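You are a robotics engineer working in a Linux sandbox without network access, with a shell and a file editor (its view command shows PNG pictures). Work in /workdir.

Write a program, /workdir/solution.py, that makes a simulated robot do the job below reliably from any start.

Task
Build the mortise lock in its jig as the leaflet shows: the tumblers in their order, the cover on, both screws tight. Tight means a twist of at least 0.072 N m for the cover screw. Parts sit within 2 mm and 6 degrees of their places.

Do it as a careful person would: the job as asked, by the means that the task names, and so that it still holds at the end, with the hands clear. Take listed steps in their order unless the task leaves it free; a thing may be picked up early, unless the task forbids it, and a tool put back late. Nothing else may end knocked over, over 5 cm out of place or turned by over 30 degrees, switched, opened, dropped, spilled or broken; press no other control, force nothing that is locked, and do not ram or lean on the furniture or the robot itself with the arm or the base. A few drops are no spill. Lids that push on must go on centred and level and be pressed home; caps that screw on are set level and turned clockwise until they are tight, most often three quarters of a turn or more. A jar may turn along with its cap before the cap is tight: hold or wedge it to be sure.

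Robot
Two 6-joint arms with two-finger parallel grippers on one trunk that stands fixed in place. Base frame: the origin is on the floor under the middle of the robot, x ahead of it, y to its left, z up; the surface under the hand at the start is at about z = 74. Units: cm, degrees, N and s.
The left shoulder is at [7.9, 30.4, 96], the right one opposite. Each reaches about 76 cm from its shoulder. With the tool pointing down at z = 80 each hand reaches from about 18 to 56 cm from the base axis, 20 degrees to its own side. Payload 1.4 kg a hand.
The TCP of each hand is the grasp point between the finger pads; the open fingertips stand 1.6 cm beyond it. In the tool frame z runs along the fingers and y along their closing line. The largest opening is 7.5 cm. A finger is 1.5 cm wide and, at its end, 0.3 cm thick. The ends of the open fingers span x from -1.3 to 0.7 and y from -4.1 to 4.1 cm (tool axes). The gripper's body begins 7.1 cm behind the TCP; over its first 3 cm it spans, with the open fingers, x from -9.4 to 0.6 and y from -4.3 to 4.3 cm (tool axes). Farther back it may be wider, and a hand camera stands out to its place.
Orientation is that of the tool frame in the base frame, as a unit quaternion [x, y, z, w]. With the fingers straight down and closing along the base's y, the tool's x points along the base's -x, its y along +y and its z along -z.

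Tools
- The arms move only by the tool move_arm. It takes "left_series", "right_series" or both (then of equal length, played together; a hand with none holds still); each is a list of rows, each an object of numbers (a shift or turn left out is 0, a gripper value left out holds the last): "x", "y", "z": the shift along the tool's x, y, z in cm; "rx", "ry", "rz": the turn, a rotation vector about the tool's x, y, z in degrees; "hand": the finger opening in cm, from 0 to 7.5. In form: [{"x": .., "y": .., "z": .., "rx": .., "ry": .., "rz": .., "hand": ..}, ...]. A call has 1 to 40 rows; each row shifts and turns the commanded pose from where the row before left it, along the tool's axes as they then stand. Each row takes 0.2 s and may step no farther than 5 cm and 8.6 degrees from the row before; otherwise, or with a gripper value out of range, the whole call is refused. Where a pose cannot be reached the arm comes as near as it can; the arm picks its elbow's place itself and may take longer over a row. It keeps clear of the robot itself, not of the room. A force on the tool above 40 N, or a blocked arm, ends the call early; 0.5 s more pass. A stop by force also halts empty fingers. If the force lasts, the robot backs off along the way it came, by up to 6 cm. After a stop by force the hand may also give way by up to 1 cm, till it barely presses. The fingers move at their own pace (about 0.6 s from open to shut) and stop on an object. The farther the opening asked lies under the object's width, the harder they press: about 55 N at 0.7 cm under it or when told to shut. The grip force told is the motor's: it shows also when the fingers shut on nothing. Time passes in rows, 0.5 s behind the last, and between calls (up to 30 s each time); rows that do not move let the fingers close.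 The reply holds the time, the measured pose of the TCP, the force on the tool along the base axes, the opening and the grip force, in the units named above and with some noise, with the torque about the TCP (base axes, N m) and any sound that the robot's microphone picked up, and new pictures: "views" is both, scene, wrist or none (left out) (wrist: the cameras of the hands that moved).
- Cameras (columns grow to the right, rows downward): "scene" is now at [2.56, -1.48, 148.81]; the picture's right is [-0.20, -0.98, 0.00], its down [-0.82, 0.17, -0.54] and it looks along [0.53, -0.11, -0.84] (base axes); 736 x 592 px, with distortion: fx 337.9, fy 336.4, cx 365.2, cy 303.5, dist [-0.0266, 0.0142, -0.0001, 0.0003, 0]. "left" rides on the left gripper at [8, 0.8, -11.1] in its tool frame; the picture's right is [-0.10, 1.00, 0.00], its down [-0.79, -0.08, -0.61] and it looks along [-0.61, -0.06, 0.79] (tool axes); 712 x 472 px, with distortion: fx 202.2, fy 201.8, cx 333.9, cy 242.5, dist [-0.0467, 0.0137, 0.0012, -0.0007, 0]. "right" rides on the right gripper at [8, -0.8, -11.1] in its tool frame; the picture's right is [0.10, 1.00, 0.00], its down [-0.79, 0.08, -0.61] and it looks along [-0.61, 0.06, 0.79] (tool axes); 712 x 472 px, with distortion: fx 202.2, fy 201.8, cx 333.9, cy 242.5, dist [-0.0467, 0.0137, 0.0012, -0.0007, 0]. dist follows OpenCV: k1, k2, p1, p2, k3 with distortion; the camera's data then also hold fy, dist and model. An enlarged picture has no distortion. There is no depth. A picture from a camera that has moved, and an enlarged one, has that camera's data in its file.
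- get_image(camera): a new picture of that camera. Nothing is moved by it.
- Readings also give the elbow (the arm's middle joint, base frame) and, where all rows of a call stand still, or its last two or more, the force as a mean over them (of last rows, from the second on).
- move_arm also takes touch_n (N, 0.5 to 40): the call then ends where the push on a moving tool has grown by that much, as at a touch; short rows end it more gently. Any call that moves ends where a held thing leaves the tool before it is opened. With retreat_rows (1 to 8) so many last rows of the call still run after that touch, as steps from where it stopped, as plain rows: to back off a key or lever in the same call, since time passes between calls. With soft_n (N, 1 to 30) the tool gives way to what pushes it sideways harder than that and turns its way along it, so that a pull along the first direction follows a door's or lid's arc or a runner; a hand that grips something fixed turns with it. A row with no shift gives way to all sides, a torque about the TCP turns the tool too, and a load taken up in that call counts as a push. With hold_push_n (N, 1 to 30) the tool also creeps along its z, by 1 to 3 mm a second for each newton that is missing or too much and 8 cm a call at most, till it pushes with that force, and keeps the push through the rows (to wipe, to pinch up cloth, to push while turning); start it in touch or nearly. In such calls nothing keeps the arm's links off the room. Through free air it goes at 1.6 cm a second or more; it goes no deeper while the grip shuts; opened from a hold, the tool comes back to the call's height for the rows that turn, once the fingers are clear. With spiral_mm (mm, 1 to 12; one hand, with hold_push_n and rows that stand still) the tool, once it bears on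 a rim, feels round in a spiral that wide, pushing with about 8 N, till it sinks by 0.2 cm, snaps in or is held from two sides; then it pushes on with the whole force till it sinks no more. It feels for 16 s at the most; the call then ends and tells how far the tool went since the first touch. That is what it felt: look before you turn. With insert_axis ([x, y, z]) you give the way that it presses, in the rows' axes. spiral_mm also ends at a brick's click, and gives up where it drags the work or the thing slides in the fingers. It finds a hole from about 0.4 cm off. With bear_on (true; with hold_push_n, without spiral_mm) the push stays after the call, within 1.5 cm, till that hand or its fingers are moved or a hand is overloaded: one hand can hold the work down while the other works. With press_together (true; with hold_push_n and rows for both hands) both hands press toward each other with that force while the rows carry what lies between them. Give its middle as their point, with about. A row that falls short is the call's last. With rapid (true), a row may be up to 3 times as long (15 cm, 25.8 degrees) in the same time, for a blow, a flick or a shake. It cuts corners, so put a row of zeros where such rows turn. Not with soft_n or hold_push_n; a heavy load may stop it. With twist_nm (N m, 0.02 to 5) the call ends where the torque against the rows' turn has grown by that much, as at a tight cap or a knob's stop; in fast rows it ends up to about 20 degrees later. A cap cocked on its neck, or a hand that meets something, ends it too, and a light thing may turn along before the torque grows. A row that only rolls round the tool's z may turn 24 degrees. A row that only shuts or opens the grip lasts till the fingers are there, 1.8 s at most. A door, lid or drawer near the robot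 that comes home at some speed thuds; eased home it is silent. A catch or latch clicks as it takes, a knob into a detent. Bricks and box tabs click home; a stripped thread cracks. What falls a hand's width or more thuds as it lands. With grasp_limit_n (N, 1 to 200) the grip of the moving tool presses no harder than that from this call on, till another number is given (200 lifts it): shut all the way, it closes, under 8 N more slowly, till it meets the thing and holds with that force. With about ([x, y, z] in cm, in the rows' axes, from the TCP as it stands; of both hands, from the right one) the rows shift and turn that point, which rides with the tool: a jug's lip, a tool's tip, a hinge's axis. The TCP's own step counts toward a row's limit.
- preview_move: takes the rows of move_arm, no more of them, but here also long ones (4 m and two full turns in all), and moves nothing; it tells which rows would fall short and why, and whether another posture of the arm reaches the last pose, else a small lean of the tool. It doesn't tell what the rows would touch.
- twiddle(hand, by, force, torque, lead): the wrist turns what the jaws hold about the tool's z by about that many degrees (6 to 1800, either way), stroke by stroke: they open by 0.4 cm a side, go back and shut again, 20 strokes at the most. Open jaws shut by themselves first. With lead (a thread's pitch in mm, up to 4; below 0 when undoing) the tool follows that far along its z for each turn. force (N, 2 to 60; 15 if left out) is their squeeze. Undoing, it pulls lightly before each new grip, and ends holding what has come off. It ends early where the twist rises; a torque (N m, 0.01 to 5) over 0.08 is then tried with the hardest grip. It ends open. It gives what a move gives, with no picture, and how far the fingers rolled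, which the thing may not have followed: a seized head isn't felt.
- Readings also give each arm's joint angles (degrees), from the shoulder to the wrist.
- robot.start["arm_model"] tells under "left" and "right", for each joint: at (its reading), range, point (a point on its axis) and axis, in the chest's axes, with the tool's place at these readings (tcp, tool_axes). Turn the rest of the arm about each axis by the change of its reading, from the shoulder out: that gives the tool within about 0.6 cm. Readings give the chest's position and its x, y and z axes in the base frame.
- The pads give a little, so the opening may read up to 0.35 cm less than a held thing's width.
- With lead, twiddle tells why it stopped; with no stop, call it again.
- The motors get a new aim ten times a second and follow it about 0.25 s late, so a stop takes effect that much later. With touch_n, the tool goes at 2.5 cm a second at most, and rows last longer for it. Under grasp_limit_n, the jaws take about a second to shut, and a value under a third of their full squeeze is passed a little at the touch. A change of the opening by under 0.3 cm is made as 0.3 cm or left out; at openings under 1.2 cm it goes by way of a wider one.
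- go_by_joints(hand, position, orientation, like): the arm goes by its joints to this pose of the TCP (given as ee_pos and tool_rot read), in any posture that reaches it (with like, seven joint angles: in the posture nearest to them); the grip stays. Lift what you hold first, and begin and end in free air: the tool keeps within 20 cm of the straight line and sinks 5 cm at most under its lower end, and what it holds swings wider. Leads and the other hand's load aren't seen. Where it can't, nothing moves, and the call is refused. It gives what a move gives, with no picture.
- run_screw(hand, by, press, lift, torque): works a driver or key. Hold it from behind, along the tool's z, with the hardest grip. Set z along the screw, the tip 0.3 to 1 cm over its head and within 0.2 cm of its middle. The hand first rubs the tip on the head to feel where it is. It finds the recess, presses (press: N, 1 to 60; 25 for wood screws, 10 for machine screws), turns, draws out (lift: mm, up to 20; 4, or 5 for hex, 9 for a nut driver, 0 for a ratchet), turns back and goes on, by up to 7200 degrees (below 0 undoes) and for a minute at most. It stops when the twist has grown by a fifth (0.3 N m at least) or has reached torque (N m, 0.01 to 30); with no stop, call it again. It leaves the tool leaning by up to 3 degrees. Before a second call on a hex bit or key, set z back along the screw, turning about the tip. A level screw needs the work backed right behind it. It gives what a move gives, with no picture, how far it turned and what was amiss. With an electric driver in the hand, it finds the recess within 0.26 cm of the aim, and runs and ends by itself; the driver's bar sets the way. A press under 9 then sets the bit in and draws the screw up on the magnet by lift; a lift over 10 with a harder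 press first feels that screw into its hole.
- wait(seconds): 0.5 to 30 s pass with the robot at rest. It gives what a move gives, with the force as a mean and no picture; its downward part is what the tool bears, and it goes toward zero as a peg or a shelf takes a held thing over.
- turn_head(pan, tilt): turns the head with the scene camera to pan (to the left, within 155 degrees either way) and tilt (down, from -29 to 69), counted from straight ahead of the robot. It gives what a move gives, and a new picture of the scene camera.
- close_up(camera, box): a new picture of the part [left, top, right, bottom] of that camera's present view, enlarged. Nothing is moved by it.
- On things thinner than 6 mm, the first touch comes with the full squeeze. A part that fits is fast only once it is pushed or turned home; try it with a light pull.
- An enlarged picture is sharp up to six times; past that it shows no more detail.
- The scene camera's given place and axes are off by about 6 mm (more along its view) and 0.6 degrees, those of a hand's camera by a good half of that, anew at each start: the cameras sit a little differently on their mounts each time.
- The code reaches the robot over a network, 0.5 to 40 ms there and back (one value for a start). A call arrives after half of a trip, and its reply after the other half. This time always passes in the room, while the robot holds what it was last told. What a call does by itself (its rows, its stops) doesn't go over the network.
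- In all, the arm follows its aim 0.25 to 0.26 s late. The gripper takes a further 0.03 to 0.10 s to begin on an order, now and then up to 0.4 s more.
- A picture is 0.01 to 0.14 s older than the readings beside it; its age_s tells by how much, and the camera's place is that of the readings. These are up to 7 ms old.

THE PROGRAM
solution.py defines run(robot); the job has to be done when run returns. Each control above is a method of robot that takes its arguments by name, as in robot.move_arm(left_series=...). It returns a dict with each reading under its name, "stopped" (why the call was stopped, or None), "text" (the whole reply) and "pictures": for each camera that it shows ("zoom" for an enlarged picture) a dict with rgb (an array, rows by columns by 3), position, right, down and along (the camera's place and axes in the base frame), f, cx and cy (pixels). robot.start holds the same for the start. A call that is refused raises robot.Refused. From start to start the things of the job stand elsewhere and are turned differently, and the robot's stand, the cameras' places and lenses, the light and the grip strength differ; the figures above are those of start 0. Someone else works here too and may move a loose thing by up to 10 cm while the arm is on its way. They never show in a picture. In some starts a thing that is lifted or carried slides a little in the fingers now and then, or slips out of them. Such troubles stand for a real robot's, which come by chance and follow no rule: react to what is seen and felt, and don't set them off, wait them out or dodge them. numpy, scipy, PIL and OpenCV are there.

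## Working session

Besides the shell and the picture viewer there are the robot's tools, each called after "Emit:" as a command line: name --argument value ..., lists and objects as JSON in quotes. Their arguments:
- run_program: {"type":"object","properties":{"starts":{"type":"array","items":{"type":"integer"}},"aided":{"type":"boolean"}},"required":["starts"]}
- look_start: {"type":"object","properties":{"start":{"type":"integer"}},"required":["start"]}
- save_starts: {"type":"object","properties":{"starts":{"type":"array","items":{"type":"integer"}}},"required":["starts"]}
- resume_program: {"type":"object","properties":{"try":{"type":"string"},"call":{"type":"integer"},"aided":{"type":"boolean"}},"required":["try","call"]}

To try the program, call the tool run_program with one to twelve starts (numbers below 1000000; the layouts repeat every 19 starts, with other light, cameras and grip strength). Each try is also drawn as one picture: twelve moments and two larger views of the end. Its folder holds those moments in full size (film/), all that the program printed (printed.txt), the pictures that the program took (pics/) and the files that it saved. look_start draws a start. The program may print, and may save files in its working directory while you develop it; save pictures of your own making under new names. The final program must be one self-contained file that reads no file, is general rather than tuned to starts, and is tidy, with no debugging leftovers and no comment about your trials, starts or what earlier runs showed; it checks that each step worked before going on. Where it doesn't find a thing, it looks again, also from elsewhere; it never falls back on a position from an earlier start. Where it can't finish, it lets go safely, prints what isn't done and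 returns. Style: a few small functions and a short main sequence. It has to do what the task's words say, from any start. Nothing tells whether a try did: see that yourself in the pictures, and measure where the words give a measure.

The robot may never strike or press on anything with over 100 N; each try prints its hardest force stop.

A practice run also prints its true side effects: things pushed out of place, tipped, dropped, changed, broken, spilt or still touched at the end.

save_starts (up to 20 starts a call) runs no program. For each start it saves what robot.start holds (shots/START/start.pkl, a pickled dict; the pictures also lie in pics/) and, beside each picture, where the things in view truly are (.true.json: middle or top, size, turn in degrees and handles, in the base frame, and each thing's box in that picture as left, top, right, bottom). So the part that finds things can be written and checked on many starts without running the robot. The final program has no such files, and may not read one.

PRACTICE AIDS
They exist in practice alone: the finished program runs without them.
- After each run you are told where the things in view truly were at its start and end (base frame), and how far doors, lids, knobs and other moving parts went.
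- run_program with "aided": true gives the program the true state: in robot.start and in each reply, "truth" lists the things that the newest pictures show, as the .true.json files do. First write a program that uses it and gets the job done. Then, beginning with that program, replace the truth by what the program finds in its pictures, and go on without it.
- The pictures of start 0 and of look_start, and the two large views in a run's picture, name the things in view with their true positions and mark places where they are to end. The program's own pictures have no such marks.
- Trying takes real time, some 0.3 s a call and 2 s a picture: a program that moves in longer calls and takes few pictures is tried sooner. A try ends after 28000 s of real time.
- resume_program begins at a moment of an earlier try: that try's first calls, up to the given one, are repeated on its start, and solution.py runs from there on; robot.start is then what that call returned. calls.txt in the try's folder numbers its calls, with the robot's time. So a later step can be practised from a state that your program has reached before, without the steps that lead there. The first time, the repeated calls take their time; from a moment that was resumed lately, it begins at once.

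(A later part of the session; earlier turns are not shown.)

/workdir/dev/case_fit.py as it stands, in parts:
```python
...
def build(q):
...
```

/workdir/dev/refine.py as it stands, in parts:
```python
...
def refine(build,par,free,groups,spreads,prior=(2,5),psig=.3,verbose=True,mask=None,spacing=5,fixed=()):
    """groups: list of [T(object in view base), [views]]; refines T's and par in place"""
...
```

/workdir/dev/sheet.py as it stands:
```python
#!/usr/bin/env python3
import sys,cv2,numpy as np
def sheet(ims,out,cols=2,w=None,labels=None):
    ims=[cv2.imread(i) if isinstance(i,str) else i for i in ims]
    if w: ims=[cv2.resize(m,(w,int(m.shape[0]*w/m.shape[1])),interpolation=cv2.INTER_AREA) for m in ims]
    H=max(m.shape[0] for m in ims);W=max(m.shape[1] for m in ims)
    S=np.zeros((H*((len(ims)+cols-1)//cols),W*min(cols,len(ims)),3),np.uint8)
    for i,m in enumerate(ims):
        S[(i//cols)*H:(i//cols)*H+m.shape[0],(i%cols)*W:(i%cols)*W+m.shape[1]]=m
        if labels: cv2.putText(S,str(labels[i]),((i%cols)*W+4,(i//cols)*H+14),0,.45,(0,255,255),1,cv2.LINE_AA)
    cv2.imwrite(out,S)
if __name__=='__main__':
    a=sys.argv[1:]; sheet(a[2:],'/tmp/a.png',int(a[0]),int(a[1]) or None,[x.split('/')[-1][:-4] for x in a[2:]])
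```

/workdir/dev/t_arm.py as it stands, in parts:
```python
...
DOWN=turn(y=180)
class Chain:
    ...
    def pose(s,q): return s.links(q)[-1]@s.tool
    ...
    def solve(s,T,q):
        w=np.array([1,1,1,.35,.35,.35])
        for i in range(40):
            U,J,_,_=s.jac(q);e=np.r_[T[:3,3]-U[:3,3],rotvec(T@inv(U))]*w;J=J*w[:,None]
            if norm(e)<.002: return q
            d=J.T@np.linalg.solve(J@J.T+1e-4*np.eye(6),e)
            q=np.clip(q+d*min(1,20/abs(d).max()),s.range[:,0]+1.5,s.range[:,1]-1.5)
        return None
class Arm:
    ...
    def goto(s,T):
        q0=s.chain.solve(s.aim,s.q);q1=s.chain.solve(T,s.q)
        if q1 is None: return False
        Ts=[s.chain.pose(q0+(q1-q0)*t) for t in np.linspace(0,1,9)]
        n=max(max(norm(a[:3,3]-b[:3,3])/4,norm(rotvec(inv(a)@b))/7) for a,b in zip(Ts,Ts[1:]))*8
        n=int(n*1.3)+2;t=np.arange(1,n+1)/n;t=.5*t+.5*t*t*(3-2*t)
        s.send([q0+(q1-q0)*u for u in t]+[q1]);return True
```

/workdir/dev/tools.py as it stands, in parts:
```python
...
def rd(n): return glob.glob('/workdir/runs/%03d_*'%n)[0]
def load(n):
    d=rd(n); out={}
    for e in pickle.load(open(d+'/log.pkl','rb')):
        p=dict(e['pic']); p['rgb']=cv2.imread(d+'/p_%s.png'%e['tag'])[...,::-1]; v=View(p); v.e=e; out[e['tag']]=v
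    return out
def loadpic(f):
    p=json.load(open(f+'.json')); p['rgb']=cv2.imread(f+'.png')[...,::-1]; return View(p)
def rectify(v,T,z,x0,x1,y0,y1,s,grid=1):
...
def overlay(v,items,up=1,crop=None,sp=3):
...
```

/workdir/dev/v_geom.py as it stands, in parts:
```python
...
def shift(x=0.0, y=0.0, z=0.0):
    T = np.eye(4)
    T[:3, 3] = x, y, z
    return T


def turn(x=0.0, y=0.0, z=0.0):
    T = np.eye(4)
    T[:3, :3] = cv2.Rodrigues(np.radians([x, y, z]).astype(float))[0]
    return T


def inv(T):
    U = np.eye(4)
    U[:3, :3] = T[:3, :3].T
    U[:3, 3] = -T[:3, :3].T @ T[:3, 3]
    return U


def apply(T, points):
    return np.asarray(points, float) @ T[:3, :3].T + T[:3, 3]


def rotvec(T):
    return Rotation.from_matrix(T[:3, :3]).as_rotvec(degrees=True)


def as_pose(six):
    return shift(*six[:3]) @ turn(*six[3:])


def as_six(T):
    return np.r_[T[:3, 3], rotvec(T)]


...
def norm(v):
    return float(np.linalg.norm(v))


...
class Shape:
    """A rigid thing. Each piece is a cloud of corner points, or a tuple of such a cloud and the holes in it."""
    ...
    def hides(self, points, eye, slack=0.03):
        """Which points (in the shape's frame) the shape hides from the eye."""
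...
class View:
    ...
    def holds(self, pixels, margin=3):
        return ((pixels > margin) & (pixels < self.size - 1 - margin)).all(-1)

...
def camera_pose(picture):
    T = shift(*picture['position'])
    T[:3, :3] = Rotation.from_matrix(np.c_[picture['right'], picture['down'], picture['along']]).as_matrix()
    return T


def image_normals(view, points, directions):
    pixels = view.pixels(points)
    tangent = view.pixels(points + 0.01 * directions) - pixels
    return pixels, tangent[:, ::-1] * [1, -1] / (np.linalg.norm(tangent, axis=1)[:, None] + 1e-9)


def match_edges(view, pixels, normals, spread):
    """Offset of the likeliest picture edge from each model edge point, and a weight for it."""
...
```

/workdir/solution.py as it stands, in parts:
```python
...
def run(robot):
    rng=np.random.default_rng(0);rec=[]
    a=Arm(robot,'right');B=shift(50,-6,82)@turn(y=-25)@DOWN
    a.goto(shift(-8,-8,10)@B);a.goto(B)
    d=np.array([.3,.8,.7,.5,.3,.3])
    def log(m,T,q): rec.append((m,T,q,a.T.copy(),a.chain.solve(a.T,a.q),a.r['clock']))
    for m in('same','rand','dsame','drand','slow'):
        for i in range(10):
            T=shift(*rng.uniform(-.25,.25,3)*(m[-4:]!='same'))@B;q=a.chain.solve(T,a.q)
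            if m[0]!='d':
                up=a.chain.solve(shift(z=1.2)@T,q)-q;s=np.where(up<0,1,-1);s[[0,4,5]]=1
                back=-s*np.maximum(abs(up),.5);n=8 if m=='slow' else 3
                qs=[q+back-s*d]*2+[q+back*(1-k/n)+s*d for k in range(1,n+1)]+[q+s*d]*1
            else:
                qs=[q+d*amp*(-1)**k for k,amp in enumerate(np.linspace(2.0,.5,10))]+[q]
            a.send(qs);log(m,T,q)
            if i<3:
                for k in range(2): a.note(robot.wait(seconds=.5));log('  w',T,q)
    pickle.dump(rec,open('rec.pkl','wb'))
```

Emit:
run_program --starts '[7]'

```text
start 7: the program crashed; ended at 54 s after 35 calls; force stops 0; side effects: none; picture: runs/008_start7/film.png
truly, at the start (base frame, cm): latch bolt middle [61.3, 26.9, 74.8], turned 165.0 degrees; bolt spring middle [48.0, 20.1, 75.1], turned -90.0 degrees; spindle follower middle [31.9, 24.2, 75.1], turned 69.0 degrees; return rocker middle [39.2, 42.2, 74.7], turned -121.0 degrees; throw cam middle [54.4, 38.9, 74.7], turned -45.0 degrees; clutch motor middle [30.0, 9.3, 74.7], turned 163.0 degrees; deadbolt middle [52.7, -26.9, 75.2], turned -170.0 degrees; brass tumbler middle [38.7, -31.5, 75.4], turned -90.0 degrees; black tumbler middle [38.7, -37.0, 75.4], turned -90.0 degrees; steel tumbler middle [38.7, -26.0, 75.4], turned -90.0 degrees; bolt switch middle [38.7, -48.6, 74.7], turned 166.0 degrees; mortise cover middle [36.9, -6.0, 76.2], turned 88.0 degrees; cover screw middle [48.4, -49.2, 74.3], turned 88.0 degrees; cover screw middle [51.5, -48.2, 74.3], turned -146.0 degrees; latch parts board middle [43.5, 22.5, 74.5], turned -90.0 degrees; bolt parts board middle [43.0, -33.0, 74.8], turned -90.0 degrees
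truly, at the end (base frame, cm): latch bolt middle [61.3, 26.9, 74.8], turned 165.0 degrees; bolt spring middle [48.0, 20.1, 75.1], turned -90.0 degrees; spindle follower middle [31.9, 24.2, 75.1], turned 69.0 degrees; return rocker middle [39.2, 42.2, 74.7], turned -121.0 degrees; throw cam middle [54.4, 38.9, 74.7], turned -45.0 degrees; clutch motor middle [30.0, 9.3, 74.7], turned 163.0 degrees; deadbolt middle [52.7, -26.9, 75.2], turned -170.0 degrees; brass tumbler middle [38.7, -31.5, 75.4], turned -90.0 degrees; steel tumbler middle [38.7, -26.0, 75.4], turned -90.0 degrees; bolt switch middle [38.7, -48.6, 74.7], turned 166.0 degrees; mortise cover middle [36.9, -6.0, 76.2], turned 88.0 degrees; mortise case middle [50.4, -5.0, 76.0], turned -90.0 degrees; cover plate rest middle [36.7, -3.2, 74.7], turned -88.0 degrees; way bar (green end pushed in: it drives in; red: o middle [62.3, -30.5, 84.8], slid to 0.5 (shut -0.5, open 0.5); electric cross screwdriver shaft middle [62.8, -30.3, 79.5], turned to 0.0 degrees (shut 0.0, open 360.0); electric cross screwdriver middle [62.7, -30.4, 89.9], turned -71.0 degrees
truly, parts that move: way bar (green end pushed in: it drives in; red: o slides from -5 (shut) to 5 (open) mm: 5 at the start, 5 to 5 on the way, 5 at the end; electric cross screwdriver shaft turns from 0 (shut) to 360 (open) degrees: 0 at the start, 0 to 0 on the way, 0 at the end
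Traceback (most recent call last):
  File "solution.py", line 287, in run
    a.send(qs);log(m,T,q)
    ~~~~~~^^^^
  File "solution.py", line 263, in send
    for i in range(0,len(rows),40): s.note(s.robot.move_arm(**{s.side+'_series':rows[i:i+40]},**k))
                                           ~~~~~~~~~~~~~~~~^^^^^^^^^^^^^^^^^^^^^^^^^^^^^^^^^^^^^^^
Refused: row 2 steps farther than a row can; nothing moved
```

```bash
cd /workdir/dev; python3 - <<'EOF'
from tools import *
np.set_printoptions(precision=2)
for m,T,q,U,p,t in pickle.load(open(rd(8)+'/rec.pkl','rb')): print(m,((U-T)[:3,3]*10).round(1),(p-q))
EOF
```

```text
Traceback (most recent call last):
  File "<stdin>", line 3, in <module>
FileNotFoundError: [Errno 2] No such file or directory: '/workdir/runs/008_start7/rec.pkl'
```

```bash
cd /workdir; sed -i 's/qs=\[q+d\*amp/qs=[q+d*[1,1,-1,1,1,1]*amp/' solution.py
```

```text
(no output)
```

Emit:
run_program --starts '[7]'

```text
start 7: the program ran to its end; ended at 154 s after 82 calls; force stops 0; side effects: none; picture: runs/009_start7/film.png
truly, at the start (base frame, cm): latch bolt middle [61.3, 26.9, 74.8], turned 165.0 degrees; bolt spring middle [48.0, 20.1, 75.1], turned -90.0 degrees; spindle follower middle [31.9, 24.2, 75.1], turned 69.0 degrees; return rocker middle [39.2, 42.2, 74.7], turned -121.0 degrees; throw cam middle [54.4, 38.9, 74.7], turned -45.0 degrees; clutch motor middle [30.0, 9.3, 74.7], turned 163.0 degrees; deadbolt middle [52.7, -26.9, 75.2], turned -170.0 degrees; brass tumbler middle [38.7, -31.5, 75.4], turned -90.0 degrees; black tumbler middle [38.7, -37.0, 75.4], turned -90.0 degrees; steel tumbler middle [38.7, -26.0, 75.4], turned -90.0 degrees; bolt switch middle [38.7, -48.6, 74.7], turned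 166.0 degrees; mortise cover middle [36.9, -6.0, 76.2], turned 88.0 degrees; cover screw middle [48.4, -49.2, 74.3], turned 88.0 degrees; cover screw middle [51.5, -48.2, 74.3], turned -146.0 degrees; latch parts board middle [43.5, 22.5, 74.5], turned -90.0 degrees; bolt parts board middle [43.0, -33.0, 74.8], turned -90.0 degrees
truly, at the end (base frame, cm): latch bolt middle [61.3, 26.9, 74.8], turned 165.0 degrees; bolt spring middle [48.0, 20.1, 75.1], turned -90.0 degrees; spindle follower middle [31.9, 24.2, 75.1], turned 69.0 degrees; return rocker middle [39.2, 42.2, 74.7], turned -121.0 degrees; throw cam middle [54.4, 38.9, 74.7], turned -45.0 degrees; clutch motor middle [30.0, 9.3, 74.7], turned 163.0 degrees; deadbolt middle [52.7, -26.9, 75.2], turned -170.0 degrees; steel tumbler middle [38.7, -26.0, 75.4], turned -90.0 degrees; bolt switch middle [38.7, -48.6, 74.7], turned 166.0 degrees; mortise cover middle [36.9, -6.0, 76.2], turned 88.0 degrees; mortise case middle [50.4, -5.0, 76.0], turned -90.0 degrees; cover plate rest middle [36.7, -3.2, 74.7], turned -88.0 degrees; way bar (green end pushed in: it drives in; red: o middle [62.3, -30.5, 84.8], slid to 0.5 (shut -0.5, open 0.5); electric cross screwdriver shaft middle [62.8, -30.3, 79.5], turned to 0.0 degrees (shut 0.0, open 360.0); electric cross screwdriver middle [62.7, -30.4, 89.9], turned -71.0 degrees; bolt parts board middle [43.0, -33.0, 74.8], turned -90.0 degrees
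truly, parts that move: way bar (green end pushed in: it drives in; red: o slides from -5 (shut) to 5 (open) mm: 5 at the start, 5 to 5 on the way, 5 at the end; electric cross screwdriver shaft turns from 0 (shut) to 360 (open) degrees: 0 at the start, 0 to 0 on the way, 0 at the end
```

```bash
cd /workdir/dev; python3 - <<'EOF'
from tools import *
np.set_printoptions(precision=2)
for m,T,q,U,p,t in pickle.load(open(rd(9)+'/rec.pkl','rb')): print(m,((U-T)[:3,3]*10).round(1),(p-q))
EOF
```

```text
same [-1.6 -0.8 -0.8] [-0.02  0.01  0.08  0.31 -0.12 -0.07]
  w [-1.7 -0.8 -0.8] [-0.01 -0.01  0.11  0.3  -0.12 -0.06]
  w [-1.8 -0.7 -0.9] [ 0.   -0.01  0.13  0.28 -0.11 -0.05]
same [-1.4 -1.1 -1.6] [-0.08 -0.05  0.42 -0.13 -0.19 -0.13]
  w [-1.4 -1.1 -1.6] [-0.04 -0.    0.32 -0.02 -0.07 -0.11]
  w [-1.5 -1.1 -1.7] [-0.04 -0.01  0.36 -0.05 -0.07 -0.11]
same [-1.8 -0.4 -1.2] [-0.01 -0.37  0.96 -0.67 -0.24 -0.09]
  w [-2.  -0.6 -1.6] [-0.04 -0.3   0.9  -0.56 -0.32 -0.09]
  w [-2.1 -0.6 -1.7] [-0.04 -0.31  0.94 -0.6  -0.32 -0.09]
same [-1.  -0.3  0.8] [-0.01 -0.32  0.38 -0.09 -0.14 -0.1 ]
same [-1.8 -0.8  0. ] [-0.04 -0.37  0.63 -0.19 -0.26 -0.33]
same [-1.  -0.6  0.7] [-0.07 -0.24  0.23  0.11 -0.21 -0.02]
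same [-1.  -0.1  0.9] [-0.01 -0.2   0.11  0.17 -0.23 -0.2 ]
same [-0.4 -0.2  1.1] [-0.03 -0.06 -0.19  0.39 -0.14 -0.22]
same [-1.6 -1.4 -0.7] [-0.1  -0.2   0.47 -0.04 -0.19 -0.15]
same [-0.9 -0.8 -0.4] [-0.06 -0.1   0.24 -0.   -0.13 -0.14]
rand [-0.3 -1.   0.4] [-0.08 -0.04 -0.07  0.3  -0.04 -0.17]
  w [-0.4 -1.   0.3] [-0.08 -0.05 -0.03  0.27 -0.03 -0.17]
  w [-0.5 -1.   0.2] [-0.07 -0.06  0.01  0.24 -0.03 -0.16]
rand [-1.  -0.4 -0.7] [ 0.    0.08 -0.05  0.29 -0.04  0.04]
  w [-1.1 -0.4 -0.9] [ 0.01  0.07 -0.    0.24 -0.03  0.05]
  w [-1.2 -0.4 -1. ] [ 0.01  0.06  0.05  0.2  -0.05 -0.06]
rand [-0.2 -0.8 -0.1] [-0.1  -0.01 -0.    0.14 -0.14 -0.18]
  w [-0.3 -0.8 -0.3] [-0.12  0.07 -0.12  0.28 -0.2  -0.17]
  w [-0.4 -0.8 -0.4] [-0.11  0.06 -0.08  0.25 -0.2  -0.17]
rand [-0.2 -0.2  0.1] [ 0.02  0.02 -0.07  0.14  0.07 -0.1 ]
rand [-1.  -0.6 -0.7] [-0.11  0.04  0.01  0.22 -0.37 -0.24]
rand [-0.7  0.2  0.6] [-0.01 -0.07 -0.05  0.21 -0.21 -0.08]
rand [-1.1 -0.8 -0.9] [-0.11  0.01  0.13  0.11 -0.4  -0.36]
rand [-1.  -0.7  0.6] [-0.12 -0.08 -0.09  0.43 -0.37 -0.25]
rand [-0.7 -0.4 -1.5] [-0.1   0.19 -0.07  0.16 -0.35 -0.12]
rand [-1.1 -0.8  0.7] [-0.04 -0.23  0.19  0.15 -0.16 -0.35]
dsame [-0.6 -1.8 -1. ] [-0.15  0.16 -0.14  0.4  -0.09 -0.32]
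  w [-0.6 -1.8 -0.9] [-0.15  0.15 -0.15  0.42 -0.09 -0.32]
  w [-0.6 -1.8 -0.9] [-0.15  0.15 -0.15  0.42 -0.09 -0.32]
dsame [-0.9 -1.4 -0.3] [-0.05  0.14 -0.28  0.62  0.03 -0.35]
  w [-0.8 -1.4 -0.1] [-0.04  0.06 -0.16  0.48  0.08 -0.36]
  w [-0.8 -1.4 -0.1] [-0.04  0.06 -0.16  0.48  0.08 -0.36]
dsame [-1.4 -1.5 -0.9] [-0.09  0.11 -0.1   0.52 -0.12 -0.24]
  w [-1.4 -1.5 -0.8] [-0.09  0.1  -0.11  0.54 -0.12 -0.24]
  w [-1.3 -1.5 -0.8] [-0.09  0.12 -0.15  0.55 -0.12 -0.25]
dsame [-0.9 -0.7  0.2] [ 0.01  0.05 -0.2   0.49  0.   -0.31]
dsame [-1.3 -0.7 -0.1] [ 0.01  0.07 -0.21  0.57 -0.05 -0.28]
dsame [1.8 0.1 1.4] [-0.12  0.14 -0.56  0.25 -0.15 -0.34]
dsame [-0.6 -0.4  0. ] [-0.04  0.19 -0.43  0.62 -0.17 -0.31]
dsame [-0.5 -0.6 -0.8] [-0.03  0.3  -0.44  0.57 -0.06 -0.32]
dsame [-0.7  0.4  1.1] [ 0.03  0.26 -0.85  1.08 -0.19 -0.23]
dsame [0.1 0.1 0.2] [-0.01  0.28 -0.63  0.64 -0.06 -0.08]
drand [-0.4  0.2 -0.5] [ 0.01  0.33 -0.58  0.65 -0.13 -0.16]
  w [-0.4  0.3 -0.4] [ 0.02  0.33 -0.61  0.68 -0.13 -0.15]
  w [-0.4  0.3 -0.4] [ 0.04  0.25 -0.44  0.49 -0.07 -0.15]
drand [-0.3  0.6 -0.8] [ 0.07  0.35 -0.51  0.47 -0.06 -0.12]
  w [-0.3  0.6 -0.8] [ 0.05  0.43 -0.69  0.66 -0.12 -0.12]
  w [-0.3  0.6 -0.8] [ 0.05  0.43 -0.69  0.66 -0.12 -0.12]
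drand [-1.3 -0.7 -1.1] [ 0.01  0.38 -0.57  0.93  0.02  0.2 ]
  w [-1.3 -0.7 -1.1] [ 0.01  0.38 -0.57  0.93  0.02  0.2 ]
  w [-1.3 -0.7 -1.1] [ 0.01  0.38 -0.57  0.93  0.02  0.2 ]
drand [-0.9  0.3  0.5] [ 0.05  0.17 -0.53  0.77 -0.11 -0.11]
drand [-1.   0.5  0.9] [ 0.12 -0.02 -0.22  0.45  0.02 -0.1 ]
drand [-1.4  0.4 -2.3] [ 0.09  0.53 -0.56  0.68 -0.15 -0.28]
drand [-0.3  0.  -2.3] [-0.01  0.48 -0.42  0.34 -0.12 -0.06]
drand [-0.5  0.3 -0.7] [ 0.03  0.34 -0.54  0.62 -0.08  0.09]
drand [-1.2  1.3  0.5] [ 0.18  0.25 -0.66  0.85 -0.05  0.12]
drand [-0.2  0.5 -0. ] [ 0.05  0.28 -0.58  0.61 -0.04 -0.02]
slow [-0.9  0.8  0.2] [ 0.04  0.38 -0.85  1.02 -0.35 -0.19]
  w [-1.   0.8  0.1] [ 0.08  0.42 -0.91  1.1  -0.23 -0.16]
  w [-1.1  0.9 -0. ] [ 0.09  0.42 -0.89  1.08 -0.23 -0.15]
slow [-0.3  2.1  1.3] [ 0.19  0.3  -0.92  0.9  -0.11  0.01]
  w [-0.4  2.1  1.2] [ 0.2   0.29 -0.88  0.87 -0.11  0.01]
  w [-0.5  2.1  1. ] [ 0.18  0.37 -1.    1.01 -0.16  0.02]
slow [-1.3  2.6 -0.4] [ 0.3   0.3  -0.51  0.51 -0.07  0.11]
  w [-1.3  2.6 -1.3] [ 0.28  0.46 -0.6   0.54 -0.13  0.11]
  w [-1.3  2.6 -1.4] [ 0.28  0.46 -0.59  0.52 -0.13  0.11]
slow [-1.5  1.7 -2.4] [ 0.22  0.53 -0.51  0.49 -0.15 -0.17]
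slow [-1.6  1.9 -1.3] [ 0.26  0.59 -0.91  1.02 -0.04  0.11]
slow [-0.8  1.3 -1.6] [ 0.07  0.61 -0.85  0.79 -0.31 -0.04]
slow [-3.2  1.6 -6.8] [ 0.3   1.16 -0.75  0.84 -0.03  0.33]
slow [-0.5  2.7 -1.7] [ 0.16  0.56 -0.69  0.41 -0.33  0.26]
slow [-0.7  3.3 -1.7] [ 0.29  0.78 -1.12  0.87 -0.12  0.48]
slow [-0.9  3.7 -1.3] [ 0.33  0.86 -1.37  1.13 -0.19  0.32]
```

```bash
cd /workdir/dev
cat > t_col.py <<'EOF'
np.set_printoptions(suppress=True,linewidth=200,precision=2)
LOG=[]
def keep(p,tag,cam,r):
    LOG.append(dict(tag=tag,cam=cam,pic={k:v for k,v in p.items() if k!='rgb'},last={k:v for k,v in r.items() if k!='pictures'}))
    cv2.imwrite('p_%s.png'%tag,p['rgb'][...,::-1]); pickle.dump(LOG,open('log.pkl','wb'))
def zoom(a,P,rad,tag,maxmag=6):
    st=a.robot.start;c=st['pictures'][a.side];T0=shift(*st[a.side+'_ee_pos']);T0[:3,:3]=Rotation.from_quat(st[a.side+'_tool_rot']).as_matrix()
    C=a.T@inv(T0)@camera_pose(c);v=apply(inv(C),P);x,y=v[:2]/v[2];r2=x*x+y*y;d=1+c['dist'][0]*r2+c['dist'][1]*r2*r2
    H,W=c['rgb'].shape[:2];mag=np.clip(H/2/(rad*c['f']/v[2]),1.1,maxmag);h=np.array([W,H])/mag/2
    m=np.clip([c['cx']+c['f']*x*d,c['cy']+c['f']*y*d],h,[W,H]-h)
    p=a.robot.close_up(camera=a.side,box=[int(b) for b in np.r_[m-h,m+h]])['pictures']['zoom'];keep(p,tag,a.side,a.r)
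def tool(p,yaw,tilt): return shift(*p)@turn(z=yaw)@turn(y=-tilt)@DOWN
def settle(a,T):
    if not a.goto(T): return False
    e=a.T@inv(T)
    if norm(a.T[:3,3]-T[:3,3])>2: print('off',a.T[:3,3],T[:3,3],a.r['stopped']); a.aim=a.T.copy()
    return True
def scene(robot,pan,tilt,boxes,tag):
    r=robot.turn_head(pan=pan,tilt=tilt);keep(r['pictures']['scene'],tag,'scene',r)
    for i,b in enumerate(boxes): keep(robot.close_up(camera='scene',box=b)['pictures']['zoom'],tag+'_%d'%i,'scene',r)
EOF
cat v_geom.py t_arm.py t_col.py - > ../solution.py <<'EOF'
def run(robot):
    rng=np.random.default_rng(1)
    A={s:Arm(robot,s) for s in('left','right')};truth={}
    for t in robot.start['truth']: truth.setdefault(t['name'],np.array(t['centre']))
    C=np.array([50.4,-5,75.5])
    for side,sg in(('right',-1),('left',1)):
        a=A[side];home=a.aim.copy();n=0
        settle(a,tool([38,sg*15,95],0,15))
        while n<24:
            p=C+[rng.uniform(-10,5),rng.uniform(-8,8)+sg*rng.uniform(0,8),rng.uniform(6,12)];yaw=-sg*rng.uniform(-40,90);tilt=rng.uniform(0,45)
            if not settle(a,tool(p,yaw,tilt)): continue
            zoom(a,C,9,'k%s%d'%(side[0],n));n+=1
        settle(a,tool([38,sg*15,95],0,15))
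        for name,P in truth.items():
            if (P[1]>0)!=(sg>0) or 'board' in name or 'driver' in name: continue
            az=np.degrees(np.arctan2(P[1]-sg*30,P[0]-6));far=norm(P[:2]-[6,sg*30])>44;rad={'latch bolt':5.5,'deadbolt':6.5,'mortise cover':9}.get(name,3)
            for i,(yaw,tilt,back) in enumerate([(0,20,1),(0,5,-5),(70,10,0),(-70,10,0),(-100,-10,-3),(100,-10,-3)]):
                if name=='deadbolt' and i==1: continue
                for extra in(0,10,20,30):
                    T=shift(*P)@turn(z=az)@turn(y=-extra)@turn(z=yaw)@shift(-back,0,5.5)@turn(y=-tilt)@DOWN
                    if settle(a,T):
                        zoom(a,P,rad,'%s%d'%(name.replace(' ','_'),i));break
            settle(a,tool([35,sg*25,92],0,10))
        settle(a,home)
EOF
```

```text
(no output)
```

Emit:
run_program --starts '[7]' --aided true

```text
start 7: the program ran to its end; ended at 456 s after 248 calls; force stops 0; side effects: none; picture: runs/010_start7/film.png
truly, at the start (base frame, cm): latch bolt middle [61.3, 26.9, 74.8], turned 165.0 degrees; bolt spring middle [48.0, 20.1, 75.1], turned -90.0 degrees; spindle follower middle [31.9, 24.2, 75.1], turned 69.0 degrees; return rocker middle [39.2, 42.2, 74.7], turned -121.0 degrees; throw cam middle [54.4, 38.9, 74.7], turned -45.0 degrees; clutch motor middle [30.0, 9.3, 74.7], turned 163.0 degrees; deadbolt middle [52.7, -26.9, 75.2], turned -170.0 degrees; brass tumbler middle [38.7, -31.5, 75.4], turned -90.0 degrees; black tumbler middle [38.7, -37.0, 75.4], turned -90.0 degrees; steel tumbler middle [38.7, -26.0, 75.4], turned -90.0 degrees; bolt switch middle [38.7, -48.6, 74.7], turned 166.0 degrees; mortise cover middle [36.9, -6.0, 76.2], turned 88.0 degrees; cover screw middle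 [48.4, -49.2, 74.3], turned 88.0 degrees; cover screw middle [51.5, -48.2, 74.3], turned -146.0 degrees; latch parts board middle [43.5, 22.5, 74.5], turned -90.0 degrees; bolt parts board middle [43.0, -33.0, 74.8], turned -90.0 degrees
truly, at the end (base frame, cm): latch bolt middle [61.3, 26.9, 74.8], turned 165.0 degrees; bolt spring middle [48.0, 20.1, 75.1], turned -90.0 degrees; spindle follower middle [31.9, 24.2, 75.1], turned 69.0 degrees; return rocker middle [39.2, 42.2, 74.7], turned -121.0 degrees; throw cam middle [54.4, 38.9, 74.7], turned -45.0 degrees; clutch motor middle [30.0, 9.3, 74.7], turned 163.0 degrees; deadbolt middle [52.7, -26.9, 75.2], turned -170.0 degrees; brass tumbler middle [38.7, -31.5, 75.4], turned -90.0 degrees; black tumbler middle [38.7, -37.0, 75.4], turned -90.0 degrees; steel tumbler middle [38.7, -26.0, 75.4], turned -90.0 degrees; bolt switch middle [38.7, -48.6, 74.7], turned 166.0 degrees; mortise cover middle [36.9, -6.0, 76.2], turned 88.0 degrees; cover screw middle [48.4, -49.2, 74.3], turned 88.0 degrees; cover screw middle [51.5, -48.2, 74.3], turned -146.0 degrees; latch parts board middle [43.5, 22.5, 74.5], turned -90.0 degrees; bolt parts board middle [43.0, -33.0, 74.8], turned -90.0 degrees
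truly, parts that move: way bar (green end pushed in: it drives in; red: o slides from -5 (shut) to 5 (open) mm: 5 at the start, 5 to 5 on the way, 5 at the end; electric cross screwdriver shaft turns from 0 (shut) to 360 (open) degrees: 0 at the start, -18.7 to 0.2 on the way, -18.7 at the end
off [ 51.72 -25.22  81.2 ] [ 52.7 -26.9  80.7] None
off [37.9  -7.8  80.47] [36.11 -6.61 81.7 ] None
off [33.71 26.26 90.25] [35. 25. 92.] None
```

```bash
cd /workdir/dev; cat >> v_geom.py <<'EOF'


def visible_edges(view, items, blockers=(), spacing=5):
    """Edge points and directions (base frame) of placed shapes that the view shows past the blockers."""
    eye, points, directions = view.pose[:3, 3], [], []
    for shape, T in items:
        P, D = shape.edges(apply(inv(T), eye), spacing / view.scale(apply(T, shape.middle)))
        P, D = apply(T, P), D @ T[:3, :3].T
        seen = view.holds(view.pixels(P))
        for other, U in [*items, *blockers]:
            if other is not shape or U is not T:
                seen[seen] = ~other.hides(apply(inv(U), P[seen]), apply(inv(U), eye))
        points.append(P[seen])
        directions.append(D[seen])
    return np.vstack(points), np.vstack(directions)


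def edge_field(view, shrink):
    """Direction of the picture's edges, as doubled angles weighted by a saturating strength."""
    small = cv2.resize(view.smooth, None, fx=1 / shrink, fy=1 / shrink, interpolation=cv2.INTER_AREA)
    gx, gy = cv2.Sobel(small, -1, 1, 0) / 8, cv2.Sobel(small, -1, 0, 1) / 8
    xx, yy, xy = (gx * gx).sum(2), (gy * gy).sum(2), (gx * gy).sum(2)
    return cv2.GaussianBlur(np.dstack([xx - yy, 2 * xy]) / (xx + yy + 30)[..., None], (0, 0), 0.8)


def slide_match(field, shrink, pixels, normals, reach):
    """The best shift (pixels) of edge points over an edge field, and how well they then agree."""
    spots = np.round((pixels + 0.5) / shrink - 0.5).astype(int)
    low, r = spots.min(0), int(reach / shrink) + 1
    width, height = spots.max(0) - low + 1
    stamp = np.zeros((height, width, 2), np.float32)
    np.add.at(stamp, (spots[:, 1] - low[1], spots[:, 0] - low[0]),
              np.c_[normals[:, 0] ** 2 - normals[:, 1] ** 2, 2 * normals[:, 0] * normals[:, 1]])
    area = cv2.warpAffine(field, np.array([[1.0, 0, r - low[0]], [0, 1, r - low[1]]]), (width + 2 * r, height + 2 * r),
                          flags=cv2.INTER_NEAREST)
    _, best, _, at = cv2.minMaxLoc(cv2.matchTemplate(area, stamp, cv2.TM_CCORR))
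    return (np.array(at) - r) * shrink, best / len(pixels)


def search(view, items, reach, blockers=(), rolls=(0,), zooms=(1,)):
    """A rigid shift (base frame) that lays placed shapes onto the picture, within reach cm across the view."""
    P, D = visible_edges(view, items, blockers, 4)
    if len(P) < 12:
        return np.eye(4), 0.0
    middle, eye = P.mean(0), view.pose[:3, 3]
    scale, sight = view.scale(middle), (middle - eye) / norm(middle - eye)
    shrink = int(np.clip(round(scale / 22), 2, 4))
    field, best = edge_field(view, shrink), (-1, None)
    for roll in rolls:
        for zoom in zooms:
            M = shift(*(eye + (middle - eye) / zoom)) @ turn(*(sight * roll)) @ shift(*-middle)
            offset, score = slide_match(field, shrink, *image_normals(view, apply(M, P), D @ M[:3, :3].T), reach * scale)
            best = max(best, (score, shift(*view.pose[:3, :2] @ offset / scale / zoom) @ M), key=lambda b: b[0])
    return best[1], best[0]


def fit(views, items, frame, slack, spreads=(5, 3, 2, 1.3), blockers=(), expected=None):
    """Move placed shapes as one until their edges lie on the pictures' edges.

    slack is how far (three shifts, three turns, along the axes of frame) they may be from where they are
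    expected. Returns the move (base frame), the share of their edges that is found, and the fit's covariance.
    """
    M, stiffness = np.eye(4), np.diag(1 / np.square(slack))
    expected = frame if expected is None else expected
    for k, spread in enumerate(spreads):
        if k % 2 == 0:
            moved = [(shape, M @ T) for shape, T in items]
            edges = [visible_edges(view, moved, blockers) for view in views]
            edges = [(apply(inv(M @ frame), P), D @ (M @ frame)[:3, :3]) for P, D in edges]
        F, rows = M @ frame, []
        for view, (P, D) in zip(views, edges):
            if len(P):
                pixels, normals = image_normals(view, apply(F, P), D @ F[:3, :3].T)
                G = np.stack([((view.pixels(apply(F, P + step)) - pixels) * normals).sum(1) * 1e3
                              for step in np.eye(3) * 1e-3], 1)
                rows.append(np.c_[G, np.radians(np.cross(P, G)), np.transpose(match_edges(view, pixels, normals, spread))])
        if sum(map(len, rows)) < 12:
            return M, 0.0, np.linalg.inv(stiffness)
        J, offset, weight = np.split(np.vstack(rows), [6, 7], axis=1)
        offset, weight, x = offset[:, 0], weight[:, 0], np.zeros(6)
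        for _ in range(4):
            w = weight / (1 + ((offset - J @ x) / (0.5 * spread + 0.3)) ** 2) / (2 * spread) ** 2
            A = J.T @ (J * w[:, None]) + stiffness
            x = np.linalg.solve(A, J.T @ (w * offset) - stiffness @ as_six(inv(expected) @ F))
        M = F @ as_pose(x) @ inv(frame)
    return M, float(np.mean((weight > 0.1) & (np.abs(offset - J @ x) < 1.3))), np.linalg.inv(A)
EOF
cat > t2.py <<'EOF'
from case_fit import *
par,_=pickle.load(open('case.pkl','rb'));S=Shape(*build(par))
V=load(10);T0=shift(50.5,-5,74.95);out={};ims=[]
for k,v in V.items():
    if k[0]!='k':continue
    t=time.time();M,sc=search(v,[(S,T0)],2.0,rolls=(-4,-2,0,2,4),zooms=(.96,1,1.04));t1=time.time();T=M@T0
    M,q,C=fit([v],[(S,T)],T,[1,1,1,4,4,4],(8,6,5,4,3,2,1.5,1.3));T=M@T;out[k]=T
    cam=T0@inv(T)@v.pose
    print(k,'%.2f %.2f'%(sc,q),(cam-v.pose)[:3,3].round(2),rotvec(cam@inv(v.pose)).round(1),'t %.2f %.2f'%(t1-t,time.time()-t1)) if k[-1] in '05' or q<.55 else 0
    ims.append((q,k,overlay(v,[(S,T)])))
pickle.dump(out,open('k10.pkl','wb'))
ims.sort(key=lambda a:a[0]);sheet([i[2] for i in ims[:4]],'/tmp/a.png',2,600,[i[1] for i in ims[:4]])
EOF
python3 t2.py
```

```text
kr0 0.48 0.69 [ 0.28 -0.09 -0.06] [-1.1 -0.3  1.4] t 0.12 0.07
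kr3 0.56 0.55 [-0.31 -0.28  0.73] [-2.1 -0.4  0.5] t 0.09 0.08
kr5 0.55 0.66 [ 0.15 -0.03 -0.06] [-1.7 -1.6  1. ] t 0.09 0.08
kr10 0.55 0.69 [0.26 0.24 0.06] [-1.6 -1.8  1.6] t 0.10 0.08
kr15 0.57 0.64 [0.6  0.   0.43] [-1.4 -0.2  1.2] t 0.11 0.07
kr20 0.65 0.75 [-0.02  0.15  0.  ] [-1.8 -1.7  0.7] t 0.09 0.07
kl0 0.33 0.42 [-0.15 -0.27  0.13] [ 0.5 -0.9  1.9] t 0.10 0.08
kl5 0.45 0.66 [-0.2  -1.44 -0.59] [ 1.2 -2.   2.4] t 0.10 0.08
kl10 0.45 0.61 [ 0.29 -0.85 -0.02] [-1.3 -2.7  1.8] t 0.11 0.08
kl15 0.52 0.70 [-0.05 -1.1  -0.03] [-0.4 -1.9  2.8] t 0.09 0.08
kl20 0.48 0.65 [-0.55 -0.89 -0.3 ] [ 0.3 -0.2  2.2] t 0.09 0.08
```

View /tmp/a.png

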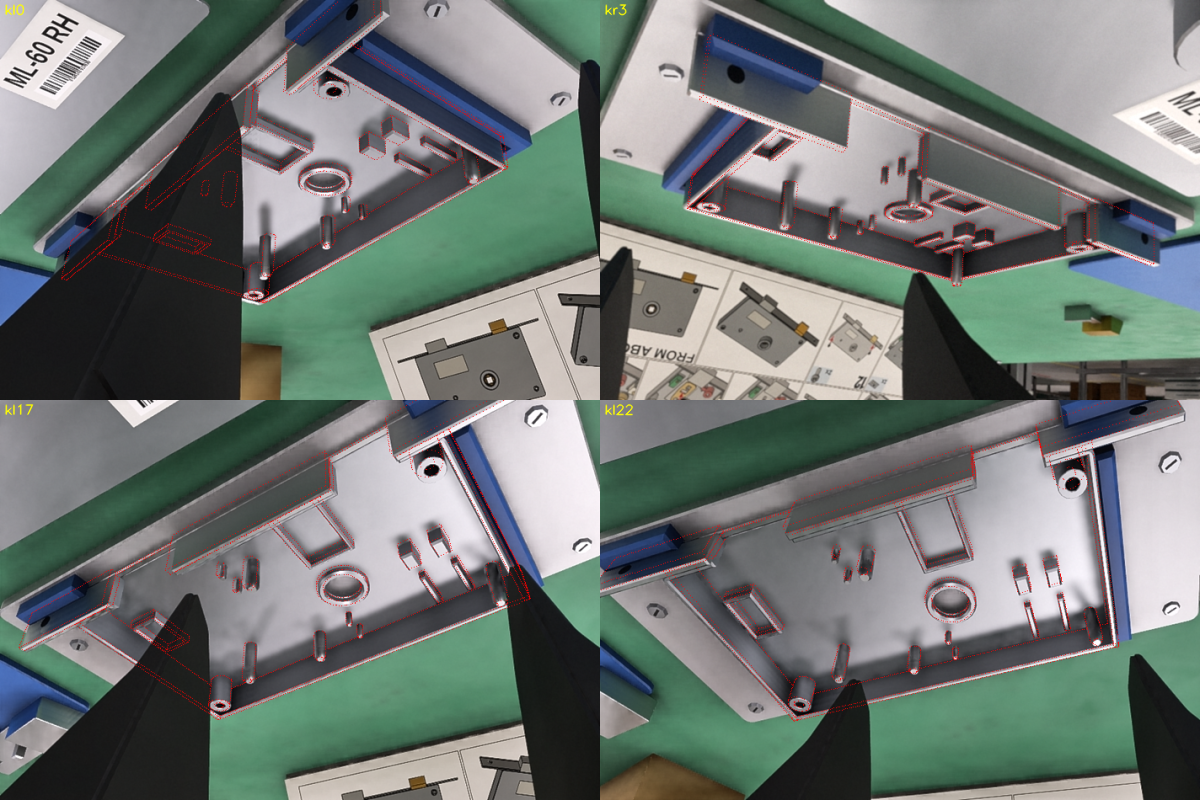

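```bash
cd /workdir/dev; cat > t3.py <<'EOF'
from case_fit import *
V=load(10);K=pickle.load(open('k10.pkl','rb'))
el={k:apply(inv(T),V[k].pose[:3,3]) for k,T in K.items()}
k=min(el,key=lambda k:norm(el[k][:2])/el[k][2]);print(k,el[k])
a=rectify(V[k],K[k],-.15,-7.5,7,-14,14,48)
sc=loadpic(rd(4)+'/pics/006_zoom');par,_=pickle.load(open('case.pkl','rb'));S=Shape(*build(par));T=shift(44.2,-14.6,74.95)
T=search(sc,[(S,T)],2)[0]@T;T=fit([sc],[(S,T)],T,[1,1,1,2,2,2])[0]@T;print(as_six(T))
b=rectify(sc,T,-.15,-7.5,7,-14,14,48)
sheet([a,b],'/tmp/a.png',1)
EOF
python3 t3.py
```

```text
kr21 [-7.887  0.062 16.774]
[ 44.12  -14.626  74.489  -0.63   -0.254  -0.319]
```

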